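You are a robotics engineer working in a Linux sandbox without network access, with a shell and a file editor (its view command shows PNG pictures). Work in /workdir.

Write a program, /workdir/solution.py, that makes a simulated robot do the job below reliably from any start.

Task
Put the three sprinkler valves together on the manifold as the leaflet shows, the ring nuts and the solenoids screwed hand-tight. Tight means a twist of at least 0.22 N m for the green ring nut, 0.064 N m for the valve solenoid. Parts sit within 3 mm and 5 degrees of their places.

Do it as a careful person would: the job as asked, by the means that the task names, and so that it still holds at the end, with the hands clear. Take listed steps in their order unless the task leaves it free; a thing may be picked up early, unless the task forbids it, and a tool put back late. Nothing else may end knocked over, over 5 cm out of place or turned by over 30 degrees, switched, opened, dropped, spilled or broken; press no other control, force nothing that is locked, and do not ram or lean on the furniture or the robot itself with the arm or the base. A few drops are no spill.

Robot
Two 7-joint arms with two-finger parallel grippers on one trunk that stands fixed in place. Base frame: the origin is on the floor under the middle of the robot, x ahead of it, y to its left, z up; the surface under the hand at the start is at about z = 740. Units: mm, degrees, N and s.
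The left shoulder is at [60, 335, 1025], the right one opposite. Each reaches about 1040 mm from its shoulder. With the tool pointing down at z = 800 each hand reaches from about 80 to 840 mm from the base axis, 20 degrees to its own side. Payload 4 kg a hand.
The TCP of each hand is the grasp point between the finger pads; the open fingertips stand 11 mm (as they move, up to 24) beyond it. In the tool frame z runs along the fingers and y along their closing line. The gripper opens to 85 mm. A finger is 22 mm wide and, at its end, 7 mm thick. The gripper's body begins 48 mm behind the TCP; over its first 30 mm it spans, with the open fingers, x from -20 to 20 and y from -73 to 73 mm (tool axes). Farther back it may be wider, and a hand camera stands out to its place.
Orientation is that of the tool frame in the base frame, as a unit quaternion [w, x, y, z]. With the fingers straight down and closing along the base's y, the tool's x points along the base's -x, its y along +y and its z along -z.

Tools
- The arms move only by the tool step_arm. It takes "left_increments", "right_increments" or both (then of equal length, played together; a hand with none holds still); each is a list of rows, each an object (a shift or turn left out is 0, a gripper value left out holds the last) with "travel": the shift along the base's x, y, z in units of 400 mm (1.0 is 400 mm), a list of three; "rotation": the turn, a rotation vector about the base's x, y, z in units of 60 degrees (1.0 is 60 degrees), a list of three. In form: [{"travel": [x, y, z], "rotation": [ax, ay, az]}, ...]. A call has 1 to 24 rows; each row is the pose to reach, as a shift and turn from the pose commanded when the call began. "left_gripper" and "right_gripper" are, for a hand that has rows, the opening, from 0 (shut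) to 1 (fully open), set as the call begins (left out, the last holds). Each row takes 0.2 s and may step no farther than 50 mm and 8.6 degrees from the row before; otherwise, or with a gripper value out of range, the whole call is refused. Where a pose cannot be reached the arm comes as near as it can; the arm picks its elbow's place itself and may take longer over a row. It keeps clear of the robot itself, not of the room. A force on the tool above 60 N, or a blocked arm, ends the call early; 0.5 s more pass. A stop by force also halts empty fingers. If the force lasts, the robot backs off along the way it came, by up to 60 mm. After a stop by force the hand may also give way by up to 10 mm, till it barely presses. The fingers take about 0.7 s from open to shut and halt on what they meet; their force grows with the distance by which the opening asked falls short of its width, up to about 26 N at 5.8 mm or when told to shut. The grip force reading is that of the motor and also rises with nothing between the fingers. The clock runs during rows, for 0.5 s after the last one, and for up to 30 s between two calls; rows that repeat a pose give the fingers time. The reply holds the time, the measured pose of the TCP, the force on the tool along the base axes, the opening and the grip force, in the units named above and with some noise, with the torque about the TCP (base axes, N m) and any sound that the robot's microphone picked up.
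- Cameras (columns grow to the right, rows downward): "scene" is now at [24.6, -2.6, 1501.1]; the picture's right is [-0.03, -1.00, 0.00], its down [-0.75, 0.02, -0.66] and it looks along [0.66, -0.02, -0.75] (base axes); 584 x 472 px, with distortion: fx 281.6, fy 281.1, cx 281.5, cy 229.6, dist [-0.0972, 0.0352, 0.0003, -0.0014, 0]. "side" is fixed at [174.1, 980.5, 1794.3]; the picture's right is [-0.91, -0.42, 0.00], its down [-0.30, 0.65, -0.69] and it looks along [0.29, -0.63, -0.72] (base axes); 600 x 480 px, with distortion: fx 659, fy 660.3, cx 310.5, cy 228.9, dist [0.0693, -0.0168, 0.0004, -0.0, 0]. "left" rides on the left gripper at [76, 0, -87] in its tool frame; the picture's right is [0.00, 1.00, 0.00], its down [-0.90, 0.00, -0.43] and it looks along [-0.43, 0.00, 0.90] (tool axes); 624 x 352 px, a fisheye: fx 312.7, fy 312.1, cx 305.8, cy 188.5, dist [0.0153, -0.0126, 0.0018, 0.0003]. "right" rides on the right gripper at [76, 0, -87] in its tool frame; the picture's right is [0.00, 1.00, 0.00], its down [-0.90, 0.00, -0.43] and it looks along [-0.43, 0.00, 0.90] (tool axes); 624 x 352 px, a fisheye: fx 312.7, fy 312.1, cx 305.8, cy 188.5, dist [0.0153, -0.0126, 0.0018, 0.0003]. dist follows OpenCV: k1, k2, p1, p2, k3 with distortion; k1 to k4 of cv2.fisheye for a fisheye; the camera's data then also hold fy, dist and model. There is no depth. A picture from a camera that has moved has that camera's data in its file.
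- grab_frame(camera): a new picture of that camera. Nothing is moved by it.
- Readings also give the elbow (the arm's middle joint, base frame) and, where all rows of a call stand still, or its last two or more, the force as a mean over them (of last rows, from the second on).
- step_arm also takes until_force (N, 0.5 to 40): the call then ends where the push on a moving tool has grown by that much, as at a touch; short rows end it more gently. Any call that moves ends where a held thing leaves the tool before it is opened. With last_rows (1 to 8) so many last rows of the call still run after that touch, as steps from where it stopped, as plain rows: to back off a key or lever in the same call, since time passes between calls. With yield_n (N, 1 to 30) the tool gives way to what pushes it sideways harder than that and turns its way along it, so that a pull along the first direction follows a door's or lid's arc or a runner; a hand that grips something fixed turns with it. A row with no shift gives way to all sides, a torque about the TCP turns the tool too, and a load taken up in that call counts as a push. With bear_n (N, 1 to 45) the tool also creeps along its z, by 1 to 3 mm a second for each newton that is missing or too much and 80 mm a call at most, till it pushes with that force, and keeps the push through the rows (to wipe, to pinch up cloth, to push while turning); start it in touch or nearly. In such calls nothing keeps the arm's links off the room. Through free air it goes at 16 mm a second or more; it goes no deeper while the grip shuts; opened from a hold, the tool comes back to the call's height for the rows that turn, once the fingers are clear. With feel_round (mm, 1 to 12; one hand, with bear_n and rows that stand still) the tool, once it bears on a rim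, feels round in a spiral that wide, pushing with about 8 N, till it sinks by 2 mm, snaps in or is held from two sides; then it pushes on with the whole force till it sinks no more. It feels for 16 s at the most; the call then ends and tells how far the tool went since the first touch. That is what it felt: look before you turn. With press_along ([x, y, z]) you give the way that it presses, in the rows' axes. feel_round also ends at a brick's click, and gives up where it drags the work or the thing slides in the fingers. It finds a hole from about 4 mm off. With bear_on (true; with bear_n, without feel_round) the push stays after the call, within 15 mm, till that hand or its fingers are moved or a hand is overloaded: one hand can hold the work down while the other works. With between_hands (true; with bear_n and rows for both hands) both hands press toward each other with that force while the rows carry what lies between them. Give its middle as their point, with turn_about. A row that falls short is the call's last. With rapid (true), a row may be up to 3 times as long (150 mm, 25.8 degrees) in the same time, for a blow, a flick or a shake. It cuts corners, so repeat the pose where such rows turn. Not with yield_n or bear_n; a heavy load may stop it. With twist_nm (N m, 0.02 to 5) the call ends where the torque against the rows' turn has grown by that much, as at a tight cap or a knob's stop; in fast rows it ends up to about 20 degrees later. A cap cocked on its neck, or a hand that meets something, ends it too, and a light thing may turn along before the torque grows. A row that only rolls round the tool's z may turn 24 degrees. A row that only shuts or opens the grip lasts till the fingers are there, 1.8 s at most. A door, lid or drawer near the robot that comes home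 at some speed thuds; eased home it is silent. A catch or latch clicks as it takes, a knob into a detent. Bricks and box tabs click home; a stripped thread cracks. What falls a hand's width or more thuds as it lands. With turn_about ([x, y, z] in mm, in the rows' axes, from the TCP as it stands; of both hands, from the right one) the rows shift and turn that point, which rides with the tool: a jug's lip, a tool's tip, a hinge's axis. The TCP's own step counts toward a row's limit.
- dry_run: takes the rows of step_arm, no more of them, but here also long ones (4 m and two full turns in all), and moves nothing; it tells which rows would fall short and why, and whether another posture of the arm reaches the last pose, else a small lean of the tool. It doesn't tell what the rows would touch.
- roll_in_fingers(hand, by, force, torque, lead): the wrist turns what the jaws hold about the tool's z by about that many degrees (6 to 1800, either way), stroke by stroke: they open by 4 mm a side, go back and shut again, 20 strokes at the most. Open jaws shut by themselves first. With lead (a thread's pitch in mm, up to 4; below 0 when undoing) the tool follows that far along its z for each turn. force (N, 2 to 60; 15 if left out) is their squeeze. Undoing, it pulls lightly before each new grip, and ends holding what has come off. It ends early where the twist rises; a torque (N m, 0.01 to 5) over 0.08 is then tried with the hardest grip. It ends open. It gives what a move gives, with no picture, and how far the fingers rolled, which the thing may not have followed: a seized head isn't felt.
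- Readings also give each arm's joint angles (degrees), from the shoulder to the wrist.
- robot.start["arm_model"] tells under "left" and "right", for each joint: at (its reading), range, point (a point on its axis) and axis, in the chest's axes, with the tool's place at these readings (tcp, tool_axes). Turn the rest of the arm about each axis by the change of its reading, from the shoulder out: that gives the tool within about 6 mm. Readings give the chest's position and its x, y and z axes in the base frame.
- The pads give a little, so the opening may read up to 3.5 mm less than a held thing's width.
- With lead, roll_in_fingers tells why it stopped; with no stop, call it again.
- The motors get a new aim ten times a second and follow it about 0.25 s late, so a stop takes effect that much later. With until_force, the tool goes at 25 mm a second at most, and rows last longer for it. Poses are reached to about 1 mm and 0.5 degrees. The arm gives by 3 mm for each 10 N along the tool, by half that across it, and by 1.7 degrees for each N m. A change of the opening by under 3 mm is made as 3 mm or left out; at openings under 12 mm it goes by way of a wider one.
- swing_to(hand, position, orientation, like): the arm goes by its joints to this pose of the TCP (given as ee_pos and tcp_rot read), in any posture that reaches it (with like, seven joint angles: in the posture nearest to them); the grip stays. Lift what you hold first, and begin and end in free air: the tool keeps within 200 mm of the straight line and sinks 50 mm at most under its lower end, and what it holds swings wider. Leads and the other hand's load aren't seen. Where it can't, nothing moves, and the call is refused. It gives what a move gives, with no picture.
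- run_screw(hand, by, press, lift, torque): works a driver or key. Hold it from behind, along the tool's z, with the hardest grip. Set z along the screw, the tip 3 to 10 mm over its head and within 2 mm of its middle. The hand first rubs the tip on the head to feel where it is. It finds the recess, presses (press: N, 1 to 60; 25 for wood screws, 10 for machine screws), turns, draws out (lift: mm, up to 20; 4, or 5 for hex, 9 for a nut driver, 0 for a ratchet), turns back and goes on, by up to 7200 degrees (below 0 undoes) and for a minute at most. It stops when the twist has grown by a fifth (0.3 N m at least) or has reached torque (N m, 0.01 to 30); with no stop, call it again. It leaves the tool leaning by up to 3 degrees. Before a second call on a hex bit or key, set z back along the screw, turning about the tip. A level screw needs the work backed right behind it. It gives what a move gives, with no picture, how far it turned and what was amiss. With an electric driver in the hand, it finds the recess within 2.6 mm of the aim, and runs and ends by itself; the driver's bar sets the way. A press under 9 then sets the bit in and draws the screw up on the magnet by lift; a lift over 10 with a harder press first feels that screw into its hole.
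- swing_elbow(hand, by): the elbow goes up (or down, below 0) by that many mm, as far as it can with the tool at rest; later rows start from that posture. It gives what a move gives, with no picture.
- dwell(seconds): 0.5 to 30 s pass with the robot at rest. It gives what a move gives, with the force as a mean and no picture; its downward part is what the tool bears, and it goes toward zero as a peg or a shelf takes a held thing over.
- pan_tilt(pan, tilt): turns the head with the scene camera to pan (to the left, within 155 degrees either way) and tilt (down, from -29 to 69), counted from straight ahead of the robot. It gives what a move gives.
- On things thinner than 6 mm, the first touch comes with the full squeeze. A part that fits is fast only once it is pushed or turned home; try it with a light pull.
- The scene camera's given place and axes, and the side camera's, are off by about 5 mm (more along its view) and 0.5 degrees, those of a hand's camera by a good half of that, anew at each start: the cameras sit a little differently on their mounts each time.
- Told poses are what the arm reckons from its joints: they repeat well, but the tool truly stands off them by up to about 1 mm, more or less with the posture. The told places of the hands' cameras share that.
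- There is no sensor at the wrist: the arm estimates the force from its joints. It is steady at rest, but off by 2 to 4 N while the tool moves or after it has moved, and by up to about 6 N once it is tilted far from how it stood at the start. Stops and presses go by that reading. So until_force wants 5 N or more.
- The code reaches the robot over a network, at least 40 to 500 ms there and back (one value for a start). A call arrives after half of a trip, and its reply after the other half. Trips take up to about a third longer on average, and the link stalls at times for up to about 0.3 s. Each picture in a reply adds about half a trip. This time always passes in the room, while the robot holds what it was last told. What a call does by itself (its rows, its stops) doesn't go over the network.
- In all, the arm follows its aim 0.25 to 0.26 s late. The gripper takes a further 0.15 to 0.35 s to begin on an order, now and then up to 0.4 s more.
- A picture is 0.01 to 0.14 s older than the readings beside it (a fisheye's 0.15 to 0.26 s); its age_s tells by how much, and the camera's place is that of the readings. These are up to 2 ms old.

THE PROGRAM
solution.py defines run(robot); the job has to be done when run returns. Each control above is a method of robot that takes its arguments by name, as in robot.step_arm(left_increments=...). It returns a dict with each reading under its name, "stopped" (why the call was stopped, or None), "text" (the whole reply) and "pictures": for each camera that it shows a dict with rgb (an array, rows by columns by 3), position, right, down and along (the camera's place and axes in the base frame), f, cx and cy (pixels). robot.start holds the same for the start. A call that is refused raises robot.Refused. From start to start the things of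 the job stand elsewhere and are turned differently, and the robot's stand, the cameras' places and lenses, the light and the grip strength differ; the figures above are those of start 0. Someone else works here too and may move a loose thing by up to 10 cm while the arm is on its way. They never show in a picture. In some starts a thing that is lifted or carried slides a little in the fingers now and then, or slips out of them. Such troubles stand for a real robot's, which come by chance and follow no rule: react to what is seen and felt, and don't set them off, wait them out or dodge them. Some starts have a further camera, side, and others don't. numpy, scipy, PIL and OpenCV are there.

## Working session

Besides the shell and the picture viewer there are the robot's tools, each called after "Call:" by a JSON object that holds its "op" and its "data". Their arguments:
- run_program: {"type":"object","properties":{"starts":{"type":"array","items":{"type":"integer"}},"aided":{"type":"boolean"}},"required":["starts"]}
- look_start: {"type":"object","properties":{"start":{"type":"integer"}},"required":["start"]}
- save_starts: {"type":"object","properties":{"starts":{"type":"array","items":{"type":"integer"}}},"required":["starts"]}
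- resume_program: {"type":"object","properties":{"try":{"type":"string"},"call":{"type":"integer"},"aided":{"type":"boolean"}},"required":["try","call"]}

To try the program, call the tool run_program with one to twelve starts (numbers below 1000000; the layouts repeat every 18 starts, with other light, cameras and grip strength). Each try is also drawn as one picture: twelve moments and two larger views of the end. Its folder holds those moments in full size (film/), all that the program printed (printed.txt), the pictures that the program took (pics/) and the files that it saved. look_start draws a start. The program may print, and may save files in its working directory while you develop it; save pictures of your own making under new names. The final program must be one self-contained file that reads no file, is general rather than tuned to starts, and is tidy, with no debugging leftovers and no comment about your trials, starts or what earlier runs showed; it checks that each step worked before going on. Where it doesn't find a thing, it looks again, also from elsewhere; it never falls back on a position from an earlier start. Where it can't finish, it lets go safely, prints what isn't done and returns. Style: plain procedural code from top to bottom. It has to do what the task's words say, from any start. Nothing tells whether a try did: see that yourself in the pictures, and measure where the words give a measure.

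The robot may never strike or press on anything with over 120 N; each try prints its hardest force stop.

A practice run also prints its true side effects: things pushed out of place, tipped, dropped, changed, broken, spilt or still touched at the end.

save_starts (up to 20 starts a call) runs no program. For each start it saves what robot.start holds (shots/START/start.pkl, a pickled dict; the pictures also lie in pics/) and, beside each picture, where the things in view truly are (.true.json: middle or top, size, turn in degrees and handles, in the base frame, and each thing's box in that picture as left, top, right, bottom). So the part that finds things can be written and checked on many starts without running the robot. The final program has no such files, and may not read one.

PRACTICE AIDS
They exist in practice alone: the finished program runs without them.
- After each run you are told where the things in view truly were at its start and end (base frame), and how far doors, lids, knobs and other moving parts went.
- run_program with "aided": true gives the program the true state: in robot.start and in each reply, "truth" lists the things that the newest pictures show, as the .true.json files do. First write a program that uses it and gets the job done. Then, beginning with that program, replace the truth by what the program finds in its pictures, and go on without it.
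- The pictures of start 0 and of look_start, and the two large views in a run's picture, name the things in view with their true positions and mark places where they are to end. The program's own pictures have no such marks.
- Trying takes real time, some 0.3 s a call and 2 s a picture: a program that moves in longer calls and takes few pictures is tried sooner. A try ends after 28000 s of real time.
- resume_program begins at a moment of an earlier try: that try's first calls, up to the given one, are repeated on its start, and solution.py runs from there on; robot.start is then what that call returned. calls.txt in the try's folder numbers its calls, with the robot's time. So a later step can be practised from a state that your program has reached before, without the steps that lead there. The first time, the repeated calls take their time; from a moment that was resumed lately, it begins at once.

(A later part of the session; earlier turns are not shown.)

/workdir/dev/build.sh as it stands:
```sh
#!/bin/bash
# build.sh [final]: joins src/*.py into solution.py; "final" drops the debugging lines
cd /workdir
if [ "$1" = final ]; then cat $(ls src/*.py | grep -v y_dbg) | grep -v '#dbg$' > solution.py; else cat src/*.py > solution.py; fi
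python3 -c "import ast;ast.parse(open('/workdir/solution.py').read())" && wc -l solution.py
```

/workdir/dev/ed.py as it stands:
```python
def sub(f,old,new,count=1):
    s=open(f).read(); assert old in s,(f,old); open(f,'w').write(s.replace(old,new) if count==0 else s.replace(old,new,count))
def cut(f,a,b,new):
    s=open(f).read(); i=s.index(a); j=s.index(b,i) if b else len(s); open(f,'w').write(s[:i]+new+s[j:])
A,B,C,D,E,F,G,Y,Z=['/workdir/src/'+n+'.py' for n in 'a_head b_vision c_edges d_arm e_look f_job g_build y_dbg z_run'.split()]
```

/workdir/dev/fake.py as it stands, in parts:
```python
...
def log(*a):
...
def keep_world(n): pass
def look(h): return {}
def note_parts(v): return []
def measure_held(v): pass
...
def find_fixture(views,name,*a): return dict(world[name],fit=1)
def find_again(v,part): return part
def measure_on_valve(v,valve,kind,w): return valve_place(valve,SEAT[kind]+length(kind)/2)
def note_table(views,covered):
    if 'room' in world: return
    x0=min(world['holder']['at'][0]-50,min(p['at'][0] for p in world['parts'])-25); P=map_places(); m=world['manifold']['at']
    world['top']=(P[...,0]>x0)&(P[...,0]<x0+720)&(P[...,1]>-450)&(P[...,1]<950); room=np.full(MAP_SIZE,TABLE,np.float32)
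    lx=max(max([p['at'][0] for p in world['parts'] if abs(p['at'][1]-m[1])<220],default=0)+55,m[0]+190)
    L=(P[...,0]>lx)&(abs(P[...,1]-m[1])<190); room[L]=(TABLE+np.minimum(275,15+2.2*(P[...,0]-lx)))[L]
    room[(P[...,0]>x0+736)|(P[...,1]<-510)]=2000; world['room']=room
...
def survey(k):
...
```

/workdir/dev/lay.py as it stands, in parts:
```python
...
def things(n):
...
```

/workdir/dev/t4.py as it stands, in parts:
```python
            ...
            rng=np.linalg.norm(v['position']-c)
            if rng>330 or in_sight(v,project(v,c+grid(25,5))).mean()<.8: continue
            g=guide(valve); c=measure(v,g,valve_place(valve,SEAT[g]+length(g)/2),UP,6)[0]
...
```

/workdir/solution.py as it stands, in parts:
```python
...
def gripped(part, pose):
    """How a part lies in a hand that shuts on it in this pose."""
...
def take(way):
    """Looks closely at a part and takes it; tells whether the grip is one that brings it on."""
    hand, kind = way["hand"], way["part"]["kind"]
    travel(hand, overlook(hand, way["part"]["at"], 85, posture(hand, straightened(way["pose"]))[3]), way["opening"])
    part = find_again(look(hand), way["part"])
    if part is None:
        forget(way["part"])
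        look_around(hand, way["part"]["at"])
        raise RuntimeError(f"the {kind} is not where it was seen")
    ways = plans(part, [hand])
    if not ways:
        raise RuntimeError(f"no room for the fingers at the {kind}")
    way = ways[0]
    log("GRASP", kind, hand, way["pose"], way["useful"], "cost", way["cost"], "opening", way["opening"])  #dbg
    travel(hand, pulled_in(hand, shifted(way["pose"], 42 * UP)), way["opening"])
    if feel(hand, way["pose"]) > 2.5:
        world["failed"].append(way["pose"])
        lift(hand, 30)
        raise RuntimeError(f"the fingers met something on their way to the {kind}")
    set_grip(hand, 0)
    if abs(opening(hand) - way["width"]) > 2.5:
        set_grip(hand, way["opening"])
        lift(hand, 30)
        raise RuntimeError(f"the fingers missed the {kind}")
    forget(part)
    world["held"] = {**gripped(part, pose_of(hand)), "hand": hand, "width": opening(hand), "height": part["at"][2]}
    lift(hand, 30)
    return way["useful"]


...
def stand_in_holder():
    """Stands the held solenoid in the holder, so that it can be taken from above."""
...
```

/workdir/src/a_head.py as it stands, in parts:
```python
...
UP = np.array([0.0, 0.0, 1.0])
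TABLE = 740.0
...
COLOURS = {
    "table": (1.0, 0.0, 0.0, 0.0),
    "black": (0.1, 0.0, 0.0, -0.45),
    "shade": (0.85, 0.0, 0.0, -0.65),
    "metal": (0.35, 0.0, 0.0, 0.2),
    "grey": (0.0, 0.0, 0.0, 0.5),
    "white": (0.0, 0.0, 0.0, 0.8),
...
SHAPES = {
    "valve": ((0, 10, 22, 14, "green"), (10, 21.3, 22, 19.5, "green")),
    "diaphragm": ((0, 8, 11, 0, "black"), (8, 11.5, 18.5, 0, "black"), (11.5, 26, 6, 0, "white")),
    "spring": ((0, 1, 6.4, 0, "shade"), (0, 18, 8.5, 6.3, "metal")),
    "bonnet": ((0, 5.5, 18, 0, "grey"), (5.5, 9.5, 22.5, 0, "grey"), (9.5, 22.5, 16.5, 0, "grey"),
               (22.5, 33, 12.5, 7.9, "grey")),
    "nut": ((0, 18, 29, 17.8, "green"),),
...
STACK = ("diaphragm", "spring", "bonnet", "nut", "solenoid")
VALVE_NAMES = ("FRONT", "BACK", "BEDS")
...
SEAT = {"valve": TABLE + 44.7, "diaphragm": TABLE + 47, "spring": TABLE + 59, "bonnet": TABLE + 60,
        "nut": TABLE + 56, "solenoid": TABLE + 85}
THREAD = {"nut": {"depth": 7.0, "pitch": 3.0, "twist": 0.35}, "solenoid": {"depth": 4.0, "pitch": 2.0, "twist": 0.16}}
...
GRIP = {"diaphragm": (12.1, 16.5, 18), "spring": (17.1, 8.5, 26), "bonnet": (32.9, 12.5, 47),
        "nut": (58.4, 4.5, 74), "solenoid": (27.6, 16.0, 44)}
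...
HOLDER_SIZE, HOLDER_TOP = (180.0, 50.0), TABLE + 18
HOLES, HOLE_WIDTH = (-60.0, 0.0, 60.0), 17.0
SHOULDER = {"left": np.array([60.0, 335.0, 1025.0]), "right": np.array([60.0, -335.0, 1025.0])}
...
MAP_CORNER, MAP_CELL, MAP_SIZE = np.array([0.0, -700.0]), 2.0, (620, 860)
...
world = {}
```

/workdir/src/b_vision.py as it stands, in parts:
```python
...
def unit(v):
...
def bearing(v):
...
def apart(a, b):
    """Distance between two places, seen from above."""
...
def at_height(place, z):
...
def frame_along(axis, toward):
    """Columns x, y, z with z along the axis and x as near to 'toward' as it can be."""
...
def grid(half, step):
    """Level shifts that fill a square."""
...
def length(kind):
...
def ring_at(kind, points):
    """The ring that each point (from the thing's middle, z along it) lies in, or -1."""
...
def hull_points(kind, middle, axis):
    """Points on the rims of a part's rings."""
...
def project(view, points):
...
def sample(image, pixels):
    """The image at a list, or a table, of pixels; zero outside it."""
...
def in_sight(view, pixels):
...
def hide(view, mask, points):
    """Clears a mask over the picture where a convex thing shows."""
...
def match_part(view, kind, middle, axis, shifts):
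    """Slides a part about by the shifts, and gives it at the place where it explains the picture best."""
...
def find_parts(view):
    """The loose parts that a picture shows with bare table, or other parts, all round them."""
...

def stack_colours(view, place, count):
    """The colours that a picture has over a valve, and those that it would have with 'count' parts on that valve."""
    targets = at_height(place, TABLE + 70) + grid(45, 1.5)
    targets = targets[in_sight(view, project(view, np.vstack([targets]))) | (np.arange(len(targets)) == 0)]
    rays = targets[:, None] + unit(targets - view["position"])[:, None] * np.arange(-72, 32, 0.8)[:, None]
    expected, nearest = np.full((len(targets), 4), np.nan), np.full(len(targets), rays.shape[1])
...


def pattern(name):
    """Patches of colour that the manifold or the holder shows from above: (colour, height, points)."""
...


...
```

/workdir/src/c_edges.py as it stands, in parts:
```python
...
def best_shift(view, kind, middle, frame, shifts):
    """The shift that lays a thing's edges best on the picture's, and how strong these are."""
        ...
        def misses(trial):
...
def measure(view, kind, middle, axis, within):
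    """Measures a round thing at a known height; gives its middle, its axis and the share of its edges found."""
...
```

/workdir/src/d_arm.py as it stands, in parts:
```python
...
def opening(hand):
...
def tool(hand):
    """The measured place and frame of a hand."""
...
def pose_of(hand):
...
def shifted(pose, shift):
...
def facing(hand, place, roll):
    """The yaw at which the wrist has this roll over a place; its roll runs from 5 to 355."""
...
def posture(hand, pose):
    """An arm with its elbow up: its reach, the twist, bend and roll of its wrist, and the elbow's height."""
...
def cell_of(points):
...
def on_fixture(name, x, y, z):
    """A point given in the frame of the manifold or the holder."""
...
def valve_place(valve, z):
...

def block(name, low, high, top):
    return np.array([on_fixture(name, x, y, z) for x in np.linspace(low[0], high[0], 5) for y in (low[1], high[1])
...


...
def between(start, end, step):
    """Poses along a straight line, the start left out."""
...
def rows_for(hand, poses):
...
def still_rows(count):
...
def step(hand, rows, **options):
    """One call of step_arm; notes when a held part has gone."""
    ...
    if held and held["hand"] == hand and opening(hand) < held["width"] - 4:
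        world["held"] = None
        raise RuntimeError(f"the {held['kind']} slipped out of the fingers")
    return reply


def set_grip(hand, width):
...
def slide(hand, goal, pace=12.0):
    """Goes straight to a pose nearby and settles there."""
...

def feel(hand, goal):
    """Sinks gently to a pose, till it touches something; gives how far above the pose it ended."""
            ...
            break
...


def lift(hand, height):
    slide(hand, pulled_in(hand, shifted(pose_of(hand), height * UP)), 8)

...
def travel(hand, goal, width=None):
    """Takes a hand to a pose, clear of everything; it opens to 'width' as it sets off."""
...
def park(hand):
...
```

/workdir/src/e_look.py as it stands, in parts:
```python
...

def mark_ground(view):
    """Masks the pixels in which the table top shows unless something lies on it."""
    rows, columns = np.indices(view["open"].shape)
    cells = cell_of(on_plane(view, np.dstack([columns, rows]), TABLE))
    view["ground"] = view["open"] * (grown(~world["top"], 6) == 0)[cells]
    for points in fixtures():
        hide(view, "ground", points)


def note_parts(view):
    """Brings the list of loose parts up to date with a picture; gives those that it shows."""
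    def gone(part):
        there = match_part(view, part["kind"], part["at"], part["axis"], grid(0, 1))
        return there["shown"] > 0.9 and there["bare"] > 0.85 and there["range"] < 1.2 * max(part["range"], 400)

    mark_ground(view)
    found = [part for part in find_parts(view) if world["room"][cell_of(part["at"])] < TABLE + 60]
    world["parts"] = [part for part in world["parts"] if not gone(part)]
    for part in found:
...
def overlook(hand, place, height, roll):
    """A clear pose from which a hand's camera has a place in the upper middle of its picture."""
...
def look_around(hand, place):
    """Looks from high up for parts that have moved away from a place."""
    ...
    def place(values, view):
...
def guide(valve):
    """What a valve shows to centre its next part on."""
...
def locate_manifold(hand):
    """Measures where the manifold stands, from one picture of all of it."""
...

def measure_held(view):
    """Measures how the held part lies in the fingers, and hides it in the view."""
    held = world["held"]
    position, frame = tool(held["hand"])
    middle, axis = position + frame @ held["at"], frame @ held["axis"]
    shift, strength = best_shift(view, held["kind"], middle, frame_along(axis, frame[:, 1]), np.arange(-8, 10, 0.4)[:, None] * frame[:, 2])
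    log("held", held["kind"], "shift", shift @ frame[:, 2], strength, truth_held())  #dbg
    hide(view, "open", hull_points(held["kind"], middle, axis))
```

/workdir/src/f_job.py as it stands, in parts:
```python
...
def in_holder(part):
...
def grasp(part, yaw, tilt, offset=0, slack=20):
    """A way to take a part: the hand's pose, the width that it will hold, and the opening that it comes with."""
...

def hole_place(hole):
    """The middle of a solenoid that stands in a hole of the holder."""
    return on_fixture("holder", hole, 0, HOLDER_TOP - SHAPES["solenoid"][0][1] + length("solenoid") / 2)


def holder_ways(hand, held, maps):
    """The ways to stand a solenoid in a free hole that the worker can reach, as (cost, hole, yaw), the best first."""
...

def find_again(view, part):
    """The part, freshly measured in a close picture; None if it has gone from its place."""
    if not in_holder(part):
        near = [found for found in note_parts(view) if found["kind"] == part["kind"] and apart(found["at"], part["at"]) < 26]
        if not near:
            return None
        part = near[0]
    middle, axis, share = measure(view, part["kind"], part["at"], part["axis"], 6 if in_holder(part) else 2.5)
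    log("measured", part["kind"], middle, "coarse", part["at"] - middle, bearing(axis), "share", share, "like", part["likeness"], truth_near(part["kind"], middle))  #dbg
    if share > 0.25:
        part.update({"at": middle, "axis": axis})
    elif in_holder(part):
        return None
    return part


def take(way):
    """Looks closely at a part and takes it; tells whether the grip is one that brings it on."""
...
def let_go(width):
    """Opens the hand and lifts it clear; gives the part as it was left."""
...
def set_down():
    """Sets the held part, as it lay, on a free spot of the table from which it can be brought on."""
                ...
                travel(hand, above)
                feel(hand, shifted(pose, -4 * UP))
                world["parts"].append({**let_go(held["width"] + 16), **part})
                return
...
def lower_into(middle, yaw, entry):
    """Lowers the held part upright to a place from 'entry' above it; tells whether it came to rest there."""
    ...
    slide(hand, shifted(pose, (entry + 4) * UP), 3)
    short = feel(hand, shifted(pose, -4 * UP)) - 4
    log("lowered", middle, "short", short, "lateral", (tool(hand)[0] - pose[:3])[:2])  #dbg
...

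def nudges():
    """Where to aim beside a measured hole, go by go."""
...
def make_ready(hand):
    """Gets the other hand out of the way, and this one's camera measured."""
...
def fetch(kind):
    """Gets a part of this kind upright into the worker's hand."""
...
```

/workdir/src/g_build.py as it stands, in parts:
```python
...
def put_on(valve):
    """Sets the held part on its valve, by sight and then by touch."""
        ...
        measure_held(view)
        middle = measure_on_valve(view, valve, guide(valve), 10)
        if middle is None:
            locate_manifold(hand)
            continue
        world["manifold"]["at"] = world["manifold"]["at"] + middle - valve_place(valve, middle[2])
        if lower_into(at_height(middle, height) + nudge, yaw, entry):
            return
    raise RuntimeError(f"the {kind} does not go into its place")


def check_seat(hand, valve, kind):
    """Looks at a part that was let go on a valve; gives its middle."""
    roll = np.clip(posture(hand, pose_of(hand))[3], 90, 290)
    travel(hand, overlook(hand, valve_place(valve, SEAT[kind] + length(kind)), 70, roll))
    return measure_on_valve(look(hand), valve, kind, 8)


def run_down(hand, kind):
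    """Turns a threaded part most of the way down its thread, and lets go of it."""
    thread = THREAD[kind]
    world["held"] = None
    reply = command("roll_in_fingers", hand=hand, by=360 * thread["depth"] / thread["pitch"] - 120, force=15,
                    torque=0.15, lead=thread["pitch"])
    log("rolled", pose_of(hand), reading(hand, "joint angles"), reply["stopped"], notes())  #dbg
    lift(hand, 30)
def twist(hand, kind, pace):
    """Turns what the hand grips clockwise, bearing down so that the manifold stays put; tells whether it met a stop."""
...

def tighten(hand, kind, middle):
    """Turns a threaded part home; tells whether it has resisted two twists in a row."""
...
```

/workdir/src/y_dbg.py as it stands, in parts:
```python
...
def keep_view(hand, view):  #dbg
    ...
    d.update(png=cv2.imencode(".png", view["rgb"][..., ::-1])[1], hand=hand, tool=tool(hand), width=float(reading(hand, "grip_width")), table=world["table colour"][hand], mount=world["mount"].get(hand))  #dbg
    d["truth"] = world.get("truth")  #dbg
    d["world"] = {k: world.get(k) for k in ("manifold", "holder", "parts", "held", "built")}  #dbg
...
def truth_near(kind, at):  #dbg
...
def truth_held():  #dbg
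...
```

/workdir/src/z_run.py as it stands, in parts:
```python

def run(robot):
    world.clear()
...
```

View /workdir/dev/m1.png

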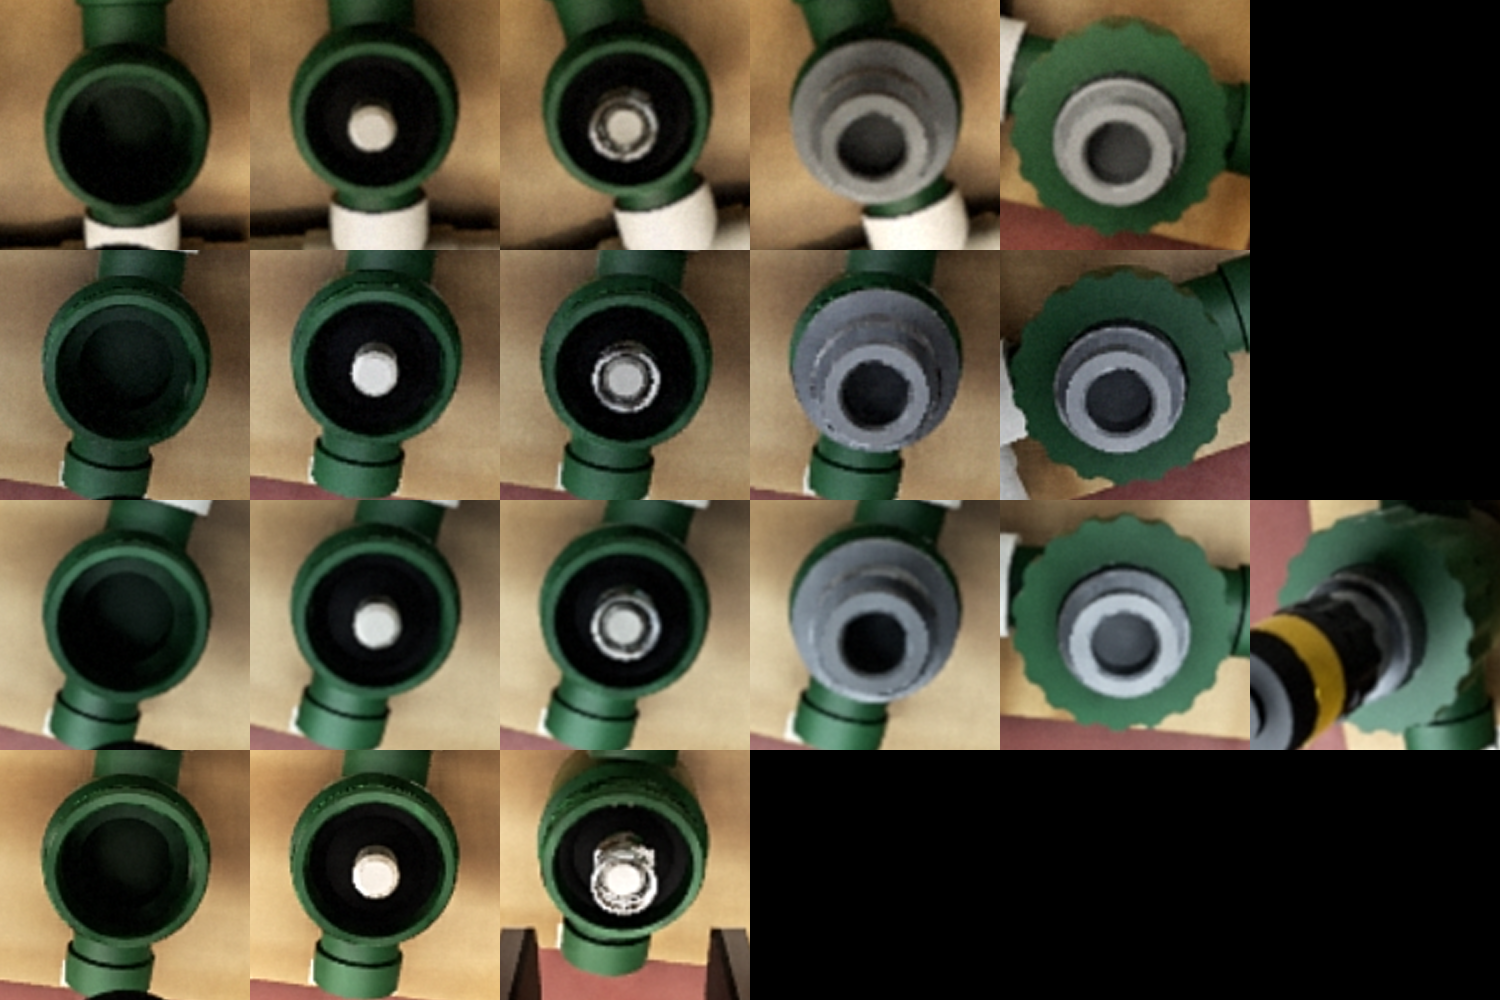

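```bash
cd /workdir; python3 - <<'E'
exec(open('/workdir/dev/ed.py').read())
sub(A,'''"valve": ((0, 10, 22, 14, "green"), (10, 21.3, 22, 19.5, "green")),''','''"valve": ((0, 1, 14.1, 0, "black"), (0, 10, 19.6, 14, "black"), (0, 21.3, 22, 19.5, "green")),''')
sub(A,'''(22.5, 33, 12.5, 7.9, "grey")),''','''(22.5, 33, 12.5, 7.9, "grey")),''')
sub(A,'''"grey": (0.0, 0.0, 0.0, 0.5),''','''"grey": (0.0, 0.0, 0.0, 0.4),''')
E
sed -i 's/if rng>330 or/if rng>230 or unit(v["position"]-c)[2]<.8 or/' dev/t4.py; python3 dev/t4.py 2>&1 | head -30
```

```text
('agree0', True) 41 [0.32, 0.38, 0.4, 0.4] [0.59, 0.6, 0.61, 0.64]
('agree0 off20', False) 41 [0.09, 0.15, 0.15, 0.15] [0.37, 0.39, 0.41, 0.41]
('agree0 off8', False) 41 [0.17, 0.21, 0.27, 0.29] [0.46, 0.46, 0.51, 0.51]
('agree1', True) 28 [0.63, 0.66, 0.66, 0.68] [0.83, 0.83, 0.83, 0.84]
('agree1 off20', False) 28 [0.12, 0.18, 0.19, 0.22] [0.41, 0.42, 0.44, 0.48]
('agree1 off8', False) 28 [0.28, 0.32, 0.34, 0.36] [0.5, 0.51, 0.51, 0.52]
('agree2', True) 11 [0.74, 0.79, 0.79, 0.79] [0.8, 0.82, 0.82, 0.84]
('agree2 off20', False) 11 [0.17, 0.18, 0.21, 0.22] [0.38, 0.4, 0.43, 0.43]
('agree2 off8', False) 11 [0.33, 0.34, 0.36, 0.36] [0.41, 0.45, 0.47, 0.51]
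('agree3', True) 10 [0.55, 0.59, 0.61, 0.63] [0.8, 0.91, 0.91, 0.93]
('agree3 off20', False) 10 [0.47, 0.48, 0.48, 0.49] [0.6, 0.72, 0.72, 0.76]
('agree3 off8', False) 10 [0.41, 0.44, 0.51, 0.51] [0.71, 0.73, 0.76, 0.78]
('agree4', True) 9 [0.59, 0.65, 0.79, 0.8] [0.83, 0.83, 0.88, 0.89]
('agree4 off20', False) 9 [0.21, 0.22, 0.25, 0.25] [0.3, 0.32, 0.36, 0.39]
('agree4 off8', False) 9 [0.37, 0.47, 0.48, 0.5] [0.53, 0.58, 0.61, 0.65]
('agree5', True) 11 [0.49, 0.5, 0.5, 0.54] [0.62, 0.78, 0.87, 0.87]
('agree5 off20', False) 11 [0.11, 0.15, 0.17, 0.2] [0.25, 0.25, 0.27, 0.27]
('agree5 off8', False) 11 [0.37, 0.37, 0.38, 0.39] [0.46, 0.5, 0.53, 0.54]
('bonnet', False) 11 [-0.18, -0.17, -0.16, -0.16] [-0.11, -0.08, -0.01, -0.01]
('bonnet', True) 10 [0.57, 0.58, 0.59, 0.61] [0.72, 0.78, 0.83, 0.84]
('diaphragm', False) 41 [-0.27, -0.26, -0.26, -0.26] [-0.07, -0.07, -0.06, 0.0]
('diaphragm', True) 28 [0.54, 0.6, 0.6, 0.65] [0.9, 0.92, 0.92, 0.93]
('nut', False) 10 [0.04, 0.07, 0.11, 0.13] [0.18, 0.19, 0.22, 0.23]
('nut', True) 9 [0.81, 0.81, 0.9, 0.92] [0.95, 0.96, 1.0, 1.01]
('solenoid', False) 9 [0.14, 0.15, 0.17, 0.19] [0.28, 0.3, 0.33, 0.37]
('solenoid', True) 11 [0.86, 0.87, 0.93, 0.94] [1.09, 1.09, 1.11, 1.12]
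('spring', False) 28 [-0.09, -0.07, -0.07, -0.07] [0.31, 0.33, 0.34, 0.4]
('spring', True) 11 [0.47, 0.59, 0.61, 0.64] [0.92, 0.97, 1.01, 1.12]
```

```bash
cd /workdir; python3 - <<'E'
exec(open('/workdir/dev/ed.py').read())
cut(B,'def stack_colours(','def pattern(name):','''def stack_colours(place, count, rays):
    """The colour that each ray first meets on a valve with 'count' parts on it; not a number where it misses."""
    colours, nearest = np.full((len(rays), 4), np.nan), np.full(len(rays), rays.shape[1])
    for kind in ("valve",) + STACK[:count]:
        rings = ring_at(kind, rays - at_height(place, SEAT[kind] + length(kind) / 2))
        first = (rings >= 0).argmax(1)
        ring = rings[np.arange(len(rays)), first]
        shows = (ring >= 0) & (first < nearest)
        colours[shows], nearest[shows] = np.array([COLOURS[shape[4]] for shape in SHAPES[kind]])[ring[shows]], first[shows]
    return colours


def presence(view, place, kind):
    """Near 0 where the valve at a place looks as it does before it gets this part, and near 1 where it has got it."""
    targets = at_height(place, TABLE + 70) + grid(45, 1.5)
    rays = targets[:, None] + unit(targets - view["position"])[:, None] * np.arange(-72, 32, 0.8)[:, None]
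    before, after = (stack_colours(place, STACK.index(kind) + more, rays) for more in (0, 1))
    pixels = project(view, targets)
    telling = in_sight(view, pixels) & (np.nansum((after - before) ** 2, axis=1) > 0.1)
    change = (after - before)[telling]
    return np.sum((sample(view["look"], pixels) - before)[telling] * change) / (np.sum(change ** 2) + 1)


''')
cut(D,'def feel(hand, goal):','def lift(','''def feel(hand, goal, beyond=0.0):
    """Sinks gently to a pose, or that far beyond it, till it touches something; gives how far above the pose it ended."""
    for _ in range(2):
        start, end = shifted(goal, (tool(hand)[0][2] - goal[2]) * UP), shifted(goal, -beyond * UP)
        path = [start] + between(start, end, max(2.0, (start[2] - end[2]) / 20))
        stopped = step(hand, rows_for(hand, path + 2 * path[-1:]), until_force=7)["stopped"]
        if not stopped or tool(hand)[0][2] - goal[2] < 6:
            break
    return tool(hand)[0][2] - goal[2]


''')
sub(D,'''        world["held"] = None
        raise RuntimeError(f"the {held['kind']} slipped''','''        world["held"], world["lost"] = None, {**held, "place": tool(hand)[0]}
        raise RuntimeError(f"the {held['kind']} slipped''')
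cut(E,'def measure_held(view):',None,'''def measure_held(view):
    """Measures whether the held part has slid along the fingers, and hides it in the view."""
    held = world["held"]
    position, frame = tool(held["hand"])
    middle, axis = position + frame @ held["at"], frame @ held["axis"]
    slides = np.arange(-6, 6.1, 0.4)[:, None] * frame[:, 2]
    shift, _ = best_shift(view, held["kind"], middle, frame_along(axis, frame[:, 1]), slides)
    log("held", held["kind"], "shift", shift @ frame[:, 2], truth_held())  #dbg
    if np.linalg.norm(shift) > 1.9:
        held["at"] = held["at"] + shift @ frame
    hide(view, "open", hull_points(held["kind"], middle + shift, axis))
''')
cut(E,'    mark_ground(view)\n    found','def note_table(','''    view["ground"] = view["open"]
    holes = [match_part(view, "solenoid", hole_place(hole), UP, grid(3, 1)) for hole in HOLES]
    mark_ground(view)
    found = [part for part in find_parts(view) if world["room"][cell_of(part["at"])] < TABLE + 60]
    found += [part for part in holes if part["likeness"] > 0.3 and part["shown"] > 0.9 and part["range"] < 500]
    world["parts"] = [part for part in world["parts"] if not gone(part)]
    for part in found:
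        near = [known for known in world["parts"] if apart(known["at"], part["at"]) < 26]
        if all(part["range"] < max(1.1 * known["range"], 260) for known in near):
            world["parts"] = [known for known in world["parts"] if apart(known["at"], part["at"]) >= 26] + [part]
    return found


''')
cut(F,'def hole_place(hole):','def holder_ways(','')
sub(D,'def block(name,','''def hole_place(hole):
    """The middle of a solenoid that stands in a hole of the holder."""
    return on_fixture("holder", hole, 0, HOLDER_TOP - SHAPES["solenoid"][0][1] + length("solenoid") / 2)


def block(name,''')
cut(F,'def find_again(','def take(way):','''def find_again(view, part):
    """The part, freshly measured in a close picture; None if it has gone from its place."""
    near = [found for found in note_parts(view) if found["kind"] == part["kind"] and apart(found["at"], part["at"]) < 26]
    if not near:
        return None
    part = near[0]
    middle, axis, share = measure(view, part["kind"], part["at"], part["axis"], 4 if in_holder(part) else 2.5)
    log("measured", part["kind"], middle, "coarse", part["at"] - middle, bearing(axis), "share", share, "like", part["likeness"], truth_near(part["kind"], middle))  #dbg
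    if share > 0.25:
        part.update({"at": middle, "axis": axis})
    return part


''')
cut(F,'    short = feel(hand, shifted(pose, -4 * UP)) - 4','def nudges():','''    short = feel(hand, pose, 9)
    log("lowered", middle, "short", short, "lateral", (tool(hand)[0] - pose[:3])[:2])  #dbg
    if not -7.5 < short < 2.2:
        slide(hand, shifted(pose, (entry + 13) * UP), 6)
    return -7.5 < short < 2.2


''')
sub(F,'feel(hand, shifted(pose, -4 * UP))\n                world','feel(hand, pose, 7)\n                world')
cut(G,'        middle = measure_on_valve(view, valve, guide(valve), 10)','    raise RuntimeError(f"the {kind} does not go into','''        middle = measure_on_valve(view, valve, guide(valve), 10)
        if middle is None or apart(middle, valve_place(valve, 0)) > 6:
            locate_manifold(hand)
            continue
        world["manifold"]["at"] = world["manifold"]["at"] + middle - valve_place(valve, middle[2])
        if lower_into(at_height(middle, height) + nudge, yaw, entry):
            return
''')
cut(G,'def check_seat(','def run_down(','''def check_seat(hand, valve, kind):
    """Looks, from up to three sides, whether a part sits on a valve, and notes it if so."""
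    for roll in (np.clip(posture(hand, pose_of(hand))[3], 90, 290), 130, 240):
        travel(hand, overlook(hand, valve_place(valve, SEAT[kind] + length(kind)), 70, roll))
        view = look(hand)
        middle = measure_on_valve(view, valve, kind, 4)
        log("presence", kind, presence(view, valve_place(valve, 0) if middle is None else middle, kind))  #dbg
        if middle is not None and apart(middle, valve_place(valve, 0)) < 4 and presence(view, middle, kind) > 0.43:
            world["built"][valve] = STACK.index(kind) + 1
            return True
    return False


''')
cut(G,'def tighten(','XXXX' if 0 else None,'''def tighten(hand, kind, valve):
    """Turns a threaded part home, till it has resisted two twists in a row."""
    part = {"kind": kind, "at": valve_place(valve, SEAT[kind] + length(kind) / 2), "axis": UP}
    pose, stops = grasp(part, facing(hand, part["at"], 310), 0)["pose"], 0
    for _ in range(5):
        travel(hand, shifted(pose, 25 * UP), GRIP[kind][2])
        if feel(hand, pose) > 2.5:
            raise RuntimeError(f"the fingers met something on their way round the {kind}")
        set_grip(hand, 0)
        if abs(opening(hand) - GRIP[kind][0]) > 2.5:
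            raise RuntimeError(f"the fingers missed the {kind} on its valve")
        step(hand, still_rows(4), bear_n=12)
        while stops < 2 and posture(hand, pose_of(hand))[3] > 70:
            stops = stops + 1 if twist(hand, kind, 0.6 if stops else 1.8) else 0
        step(hand, [{"travel": [0, 0, (0 if stops else 3.5) / 400], "rotation": [0, 0, 0]}] * 2)
        set_grip(hand, GRIP[kind][2])
        lift(hand, 30)
        if stops == 2:
            return
    raise RuntimeError(f"the {kind} does not come tight")


def build(kind, valve):
    """One step of the leaflet for one valve; after a mishap it goes on from where that left things."""
    hand = world["worker"] = "left" if apart(valve_place(valve, 0), SHOULDER["left"]) < 695 else "right"
    if hand not in world["mount"]:
        make_ready(hand)
        locate_manifold(hand)
    if world["built"][valve] == STACK.index(kind):
        fetch(kind)
        put_on(valve)
        if kind in THREAD:
            run_down(hand, kind)
        else:
            let_go(GRIP[kind][2])
        if not check_seat(hand, valve, kind):
            raise RuntimeError(f"the {kind} does not sit on its valve")
    if kind in THREAD:
        make_ready(hand)
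        tighten(hand, kind, valve)
        locate_manifold(hand)


def free_hands():
    """Sets down what is held, and opens and lifts a hand that is still down among the things."""
    if world["held"]:
        set_down()
    for hand in SHOULDER:
        if tool(hand)[0][2] < TABLE + 130:
            if opening(hand) > 8:
                set_grip(hand, opening(hand) + 14)
            lift(hand, 40)


def recover(kind, valve):
    """After a mishap: frees the hands, and looks where a part has gone that fell."""
    free_hands()
    lost, world["lost"] = world["lost"], None
    if lost:
        look_around(lost["hand"], lost["place"])
        if apart(lost["place"], valve_place(valve, 0)) < 60:
            check_seat(lost["hand"], valve, kind)
''')
cut(Z,'def run(robot):',None,'''def persist(kind, valve):
    """Does one step, looking again and having another go after each mishap."""
    for go in range(10):
        try:
            log("=====", kind, valve)  #dbg
            if go:
                recover(kind, valve)
            build(kind, valve)
            return True
        except (RuntimeError, world["robot"].Refused) as trouble:
            print(f"{VALVE_NAMES[valve]} valve: {trouble}")
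            log("TROUBLE", trouble)  #dbg
            keep_world(f"world_{world.get('nview')}")  #dbg
            if "within reach" in str(trouble) and world["surveys"] > 2: return False  #dbg
    return False


def run(robot):
    world.clear()
    world.update({"robot": robot, "reply": robot.start, "mount": {}, "table colour": {}, "parts": [], "held": None, "lost": None,
                  "built": [0, 0, 0], "bare": np.zeros(MAP_SIZE, bool), "surveys": 0, "failed": []})
    survey(0)
    keep_world("world_0")  #dbg
    steps = [(kind, 0) for kind in STACK] + [(kind, valve) for kind in STACK for valve in (1, 2)]
    for kind, valve in steps:
        if not persist(kind, valve):
            break
    free_hands()
    park("left")
    park("right")
    print("built", world["built"])
''')
sub(Y,'''    d["truth"] = world.get("truth")''','''    d["truth"] = world.get("truth"); d["clock"] = world["reply"]["clock"]''')
E
bash dev/build.sh; sed -n 1,60p dev/fake.py | head -80; cat dev/fakeall.sh
```

```text
1473 solution.py
# kinematic stand-in for the robot: checks the planning on all layouts
exec(open('/workdir/dev/off.py').read())
import lay, traceback
VERB=len(sys.argv)>2
H=pickle.load(open('/workdir/dev/holders.pkl','rb'))
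class Fake:
    def __init__(s,start):
        s.r={k:v for k,v in start.items() if k!='pictures'}; s.start=s.r; s.roll={}; s.rows=0
        world['reply']=s.r
        for h in SHOULDER: s.roll[h]=posture(h,pose_of(h))[3]; s.upd(h)
    def upd(s,h):
        p=posture(h,pose_of(h)); s.roll[h]+=wrapped(p[3]-s.roll[h])
        s.r[h+'_joint angles']=[0]*6+[(s.roll[h]-180)*(-1 if h=='left' else 1)]; s.r[h+'_elbow']=[0,0,p[4]]
        if not (3<s.roll[h]<357 and p[0]>250 and p[0]<725 and p[2]<120): s.bad=(h,np.round(pose_of(h)),np.round(p),round(s.roll[h]))
    def dry_run(s,**k): return {'text':'ok'}
    def swing_elbow(s,**k): return s.r
    def step_arm(s,**k):
        h='left' if 'left_increments' in k else 'right'; p,f=tool(h); s.bad=None; rows=k[h+'_increments']; assert 0<len(rows)<=24
        lt,lr=np.zeros(3),Rotation.identity()
        for row in rows:
            t=400*np.array(row['travel']); R=Rotation.from_rotvec(60*np.array(row['rotation']),degrees=True)
            assert np.linalg.norm(t-lt)<=50 and np.degrees((R*lr.inv()).magnitude())<=8.6,('row too long',np.linalg.norm(t-lt),np.degrees((R*lr.inv()).magnitude()))
            lt,lr=t,R
            s.r[h+'_ee_pos']=p+t; s.r[h+'_tcp_rot']=np.roll(Rotation.from_matrix(R.as_matrix()@f).as_quat(),1); s.upd(h)
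        if s.bad: print('   LIMIT',s.bad)
        s.r['clock']+=0.2*len(rows)+0.7; s.r['stopped']=None; s.r['text']=''
        if h+'_gripper' in k: s.r[h+'_grip_width']=max(85*k[h+'_gripper'],s.w if k[h+'_gripper']==0 else 0)
        if 'until_force' in k and world['held']: s.r[h+'_ee_pos']=s.r[h+'_ee_pos']+4*UP
        if 'twist_nm' in k: s.r['stopped']='torque'
        return s.r
    def roll_in_fingers(s,hand,**k):
        p=pose_of(hand); s.r[hand+'_tcp_rot']=np.roll(Rotation.from_matrix(tool_frame(facing(hand,p,30),0)).as_quat(),1); s.roll[hand]=30; s.upd(hand); s.r[hand+'_grip_width']+=8; s.r['clock']+=50; return s.r
def log(*a):
    if VERB and a[0]!='step' or a[0] in('TROUBLE',): print(*[fmt(x) for x in a])
    if a[0]=='GRASP': fk.width=a[-1]; stat.append(a[1][:3]+a[2][0].upper()+('' if a[4] else '*')+(f'{a[3][4]:.0f}' if a[3][4] else '')+(f'[{a[6]%12:.0f}]' if a[6]>0 and a[6]%12>4.5 else ''))
    if a[0]=='holder way': stat.append(f'H{a[5][3]:.0f}')
def keep_world(n): pass
def look(h): return {}
def note_parts(v): return []
def measure_held(v): pass
def measure_holder(v,e=None): return np.zeros(6)
def find_fixture(views,name,*a): return dict(world[name],fit=1)
def find_again(v,part): return part
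def measure_on_valve(v,valve,kind,w): return valve_place(valve,SEAT[kind]+length(kind)/2)
def note_table(views,covered):
    if 'room' in world: return
    x0=min(world['holder']['at'][0]-50,min(p['at'][0] for p in world['parts'])-25); P=map_places(); m=world['manifold']['at']
    world['top']=(P[...,0]>x0)&(P[...,0]<x0+720)&(P[...,1]>-450)&(P[...,1]<950); room=np.full(MAP_SIZE,TABLE,np.float32)
    lx=max(max([p['at'][0] for p in world['parts'] if abs(p['at'][1]-m[1])<220],default=0)+55,m[0]+190)
    L=(P[...,0]>lx)&(abs(P[...,1]-m[1])<190); room[L]=(TABLE+np.minimum(275,15+2.2*(P[...,0]-lx)))[L]
    room[(P[...,0]>x0+736)|(P[...,1]<-510)]=2000; world['room']=room
_plans=plans
def plans(p,h):
    w=_plans(p,h)
    if len(h)==1 and w: fk.w=w[0]['width']
    return w
_survey=survey
def survey(k):
    if 'manifold' not in world:
        world['holder'],world['manifold']=[dict(d) for d in H[N]]
cd /workdir; export OMP_NUM_THREADS=1
(timeout 570 python3 dev/fake.py "${1:-range(0,9)}" > /tmp/f1.txt 2>&1 &  timeout 570 python3 dev/fake.py "${2:-range(9,18)}" > /tmp/f2.txt 2>&1; wait); cat /tmp/f1.txt /tmp/f2.txt | grep -v '^trouble\|^built .5, 5, 5' | uniq | cut -c1-260 | head -70
```

```bash
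cd /workdir; python3 - <<'E'
exec(open('/workdir/dev/ed.py').read())
sub(G,'''    if world["held"]:
        set_down()
''','''    if world["held"] and world["held"]["from holder"]:
        stand_in_holder()
    elif world["held"]:
        set_down()
''')
sub(F,'''    world["held"] = {**gripped(part, pose_of(hand)), "hand": hand, "width": opening(hand), "height": part["at"][2]}''','''    world["held"] = {**gripped(part, pose_of(hand)), "hand": hand, "width": opening(hand), "height": part["at"][2],
                     "from holder": in_holder(part)}''')
E
bash dev/build.sh; python3 -m pyflakes solution.py 2>&1 | head
```

```text
1476 solution.py
python3.13: No module named pyflakes
```

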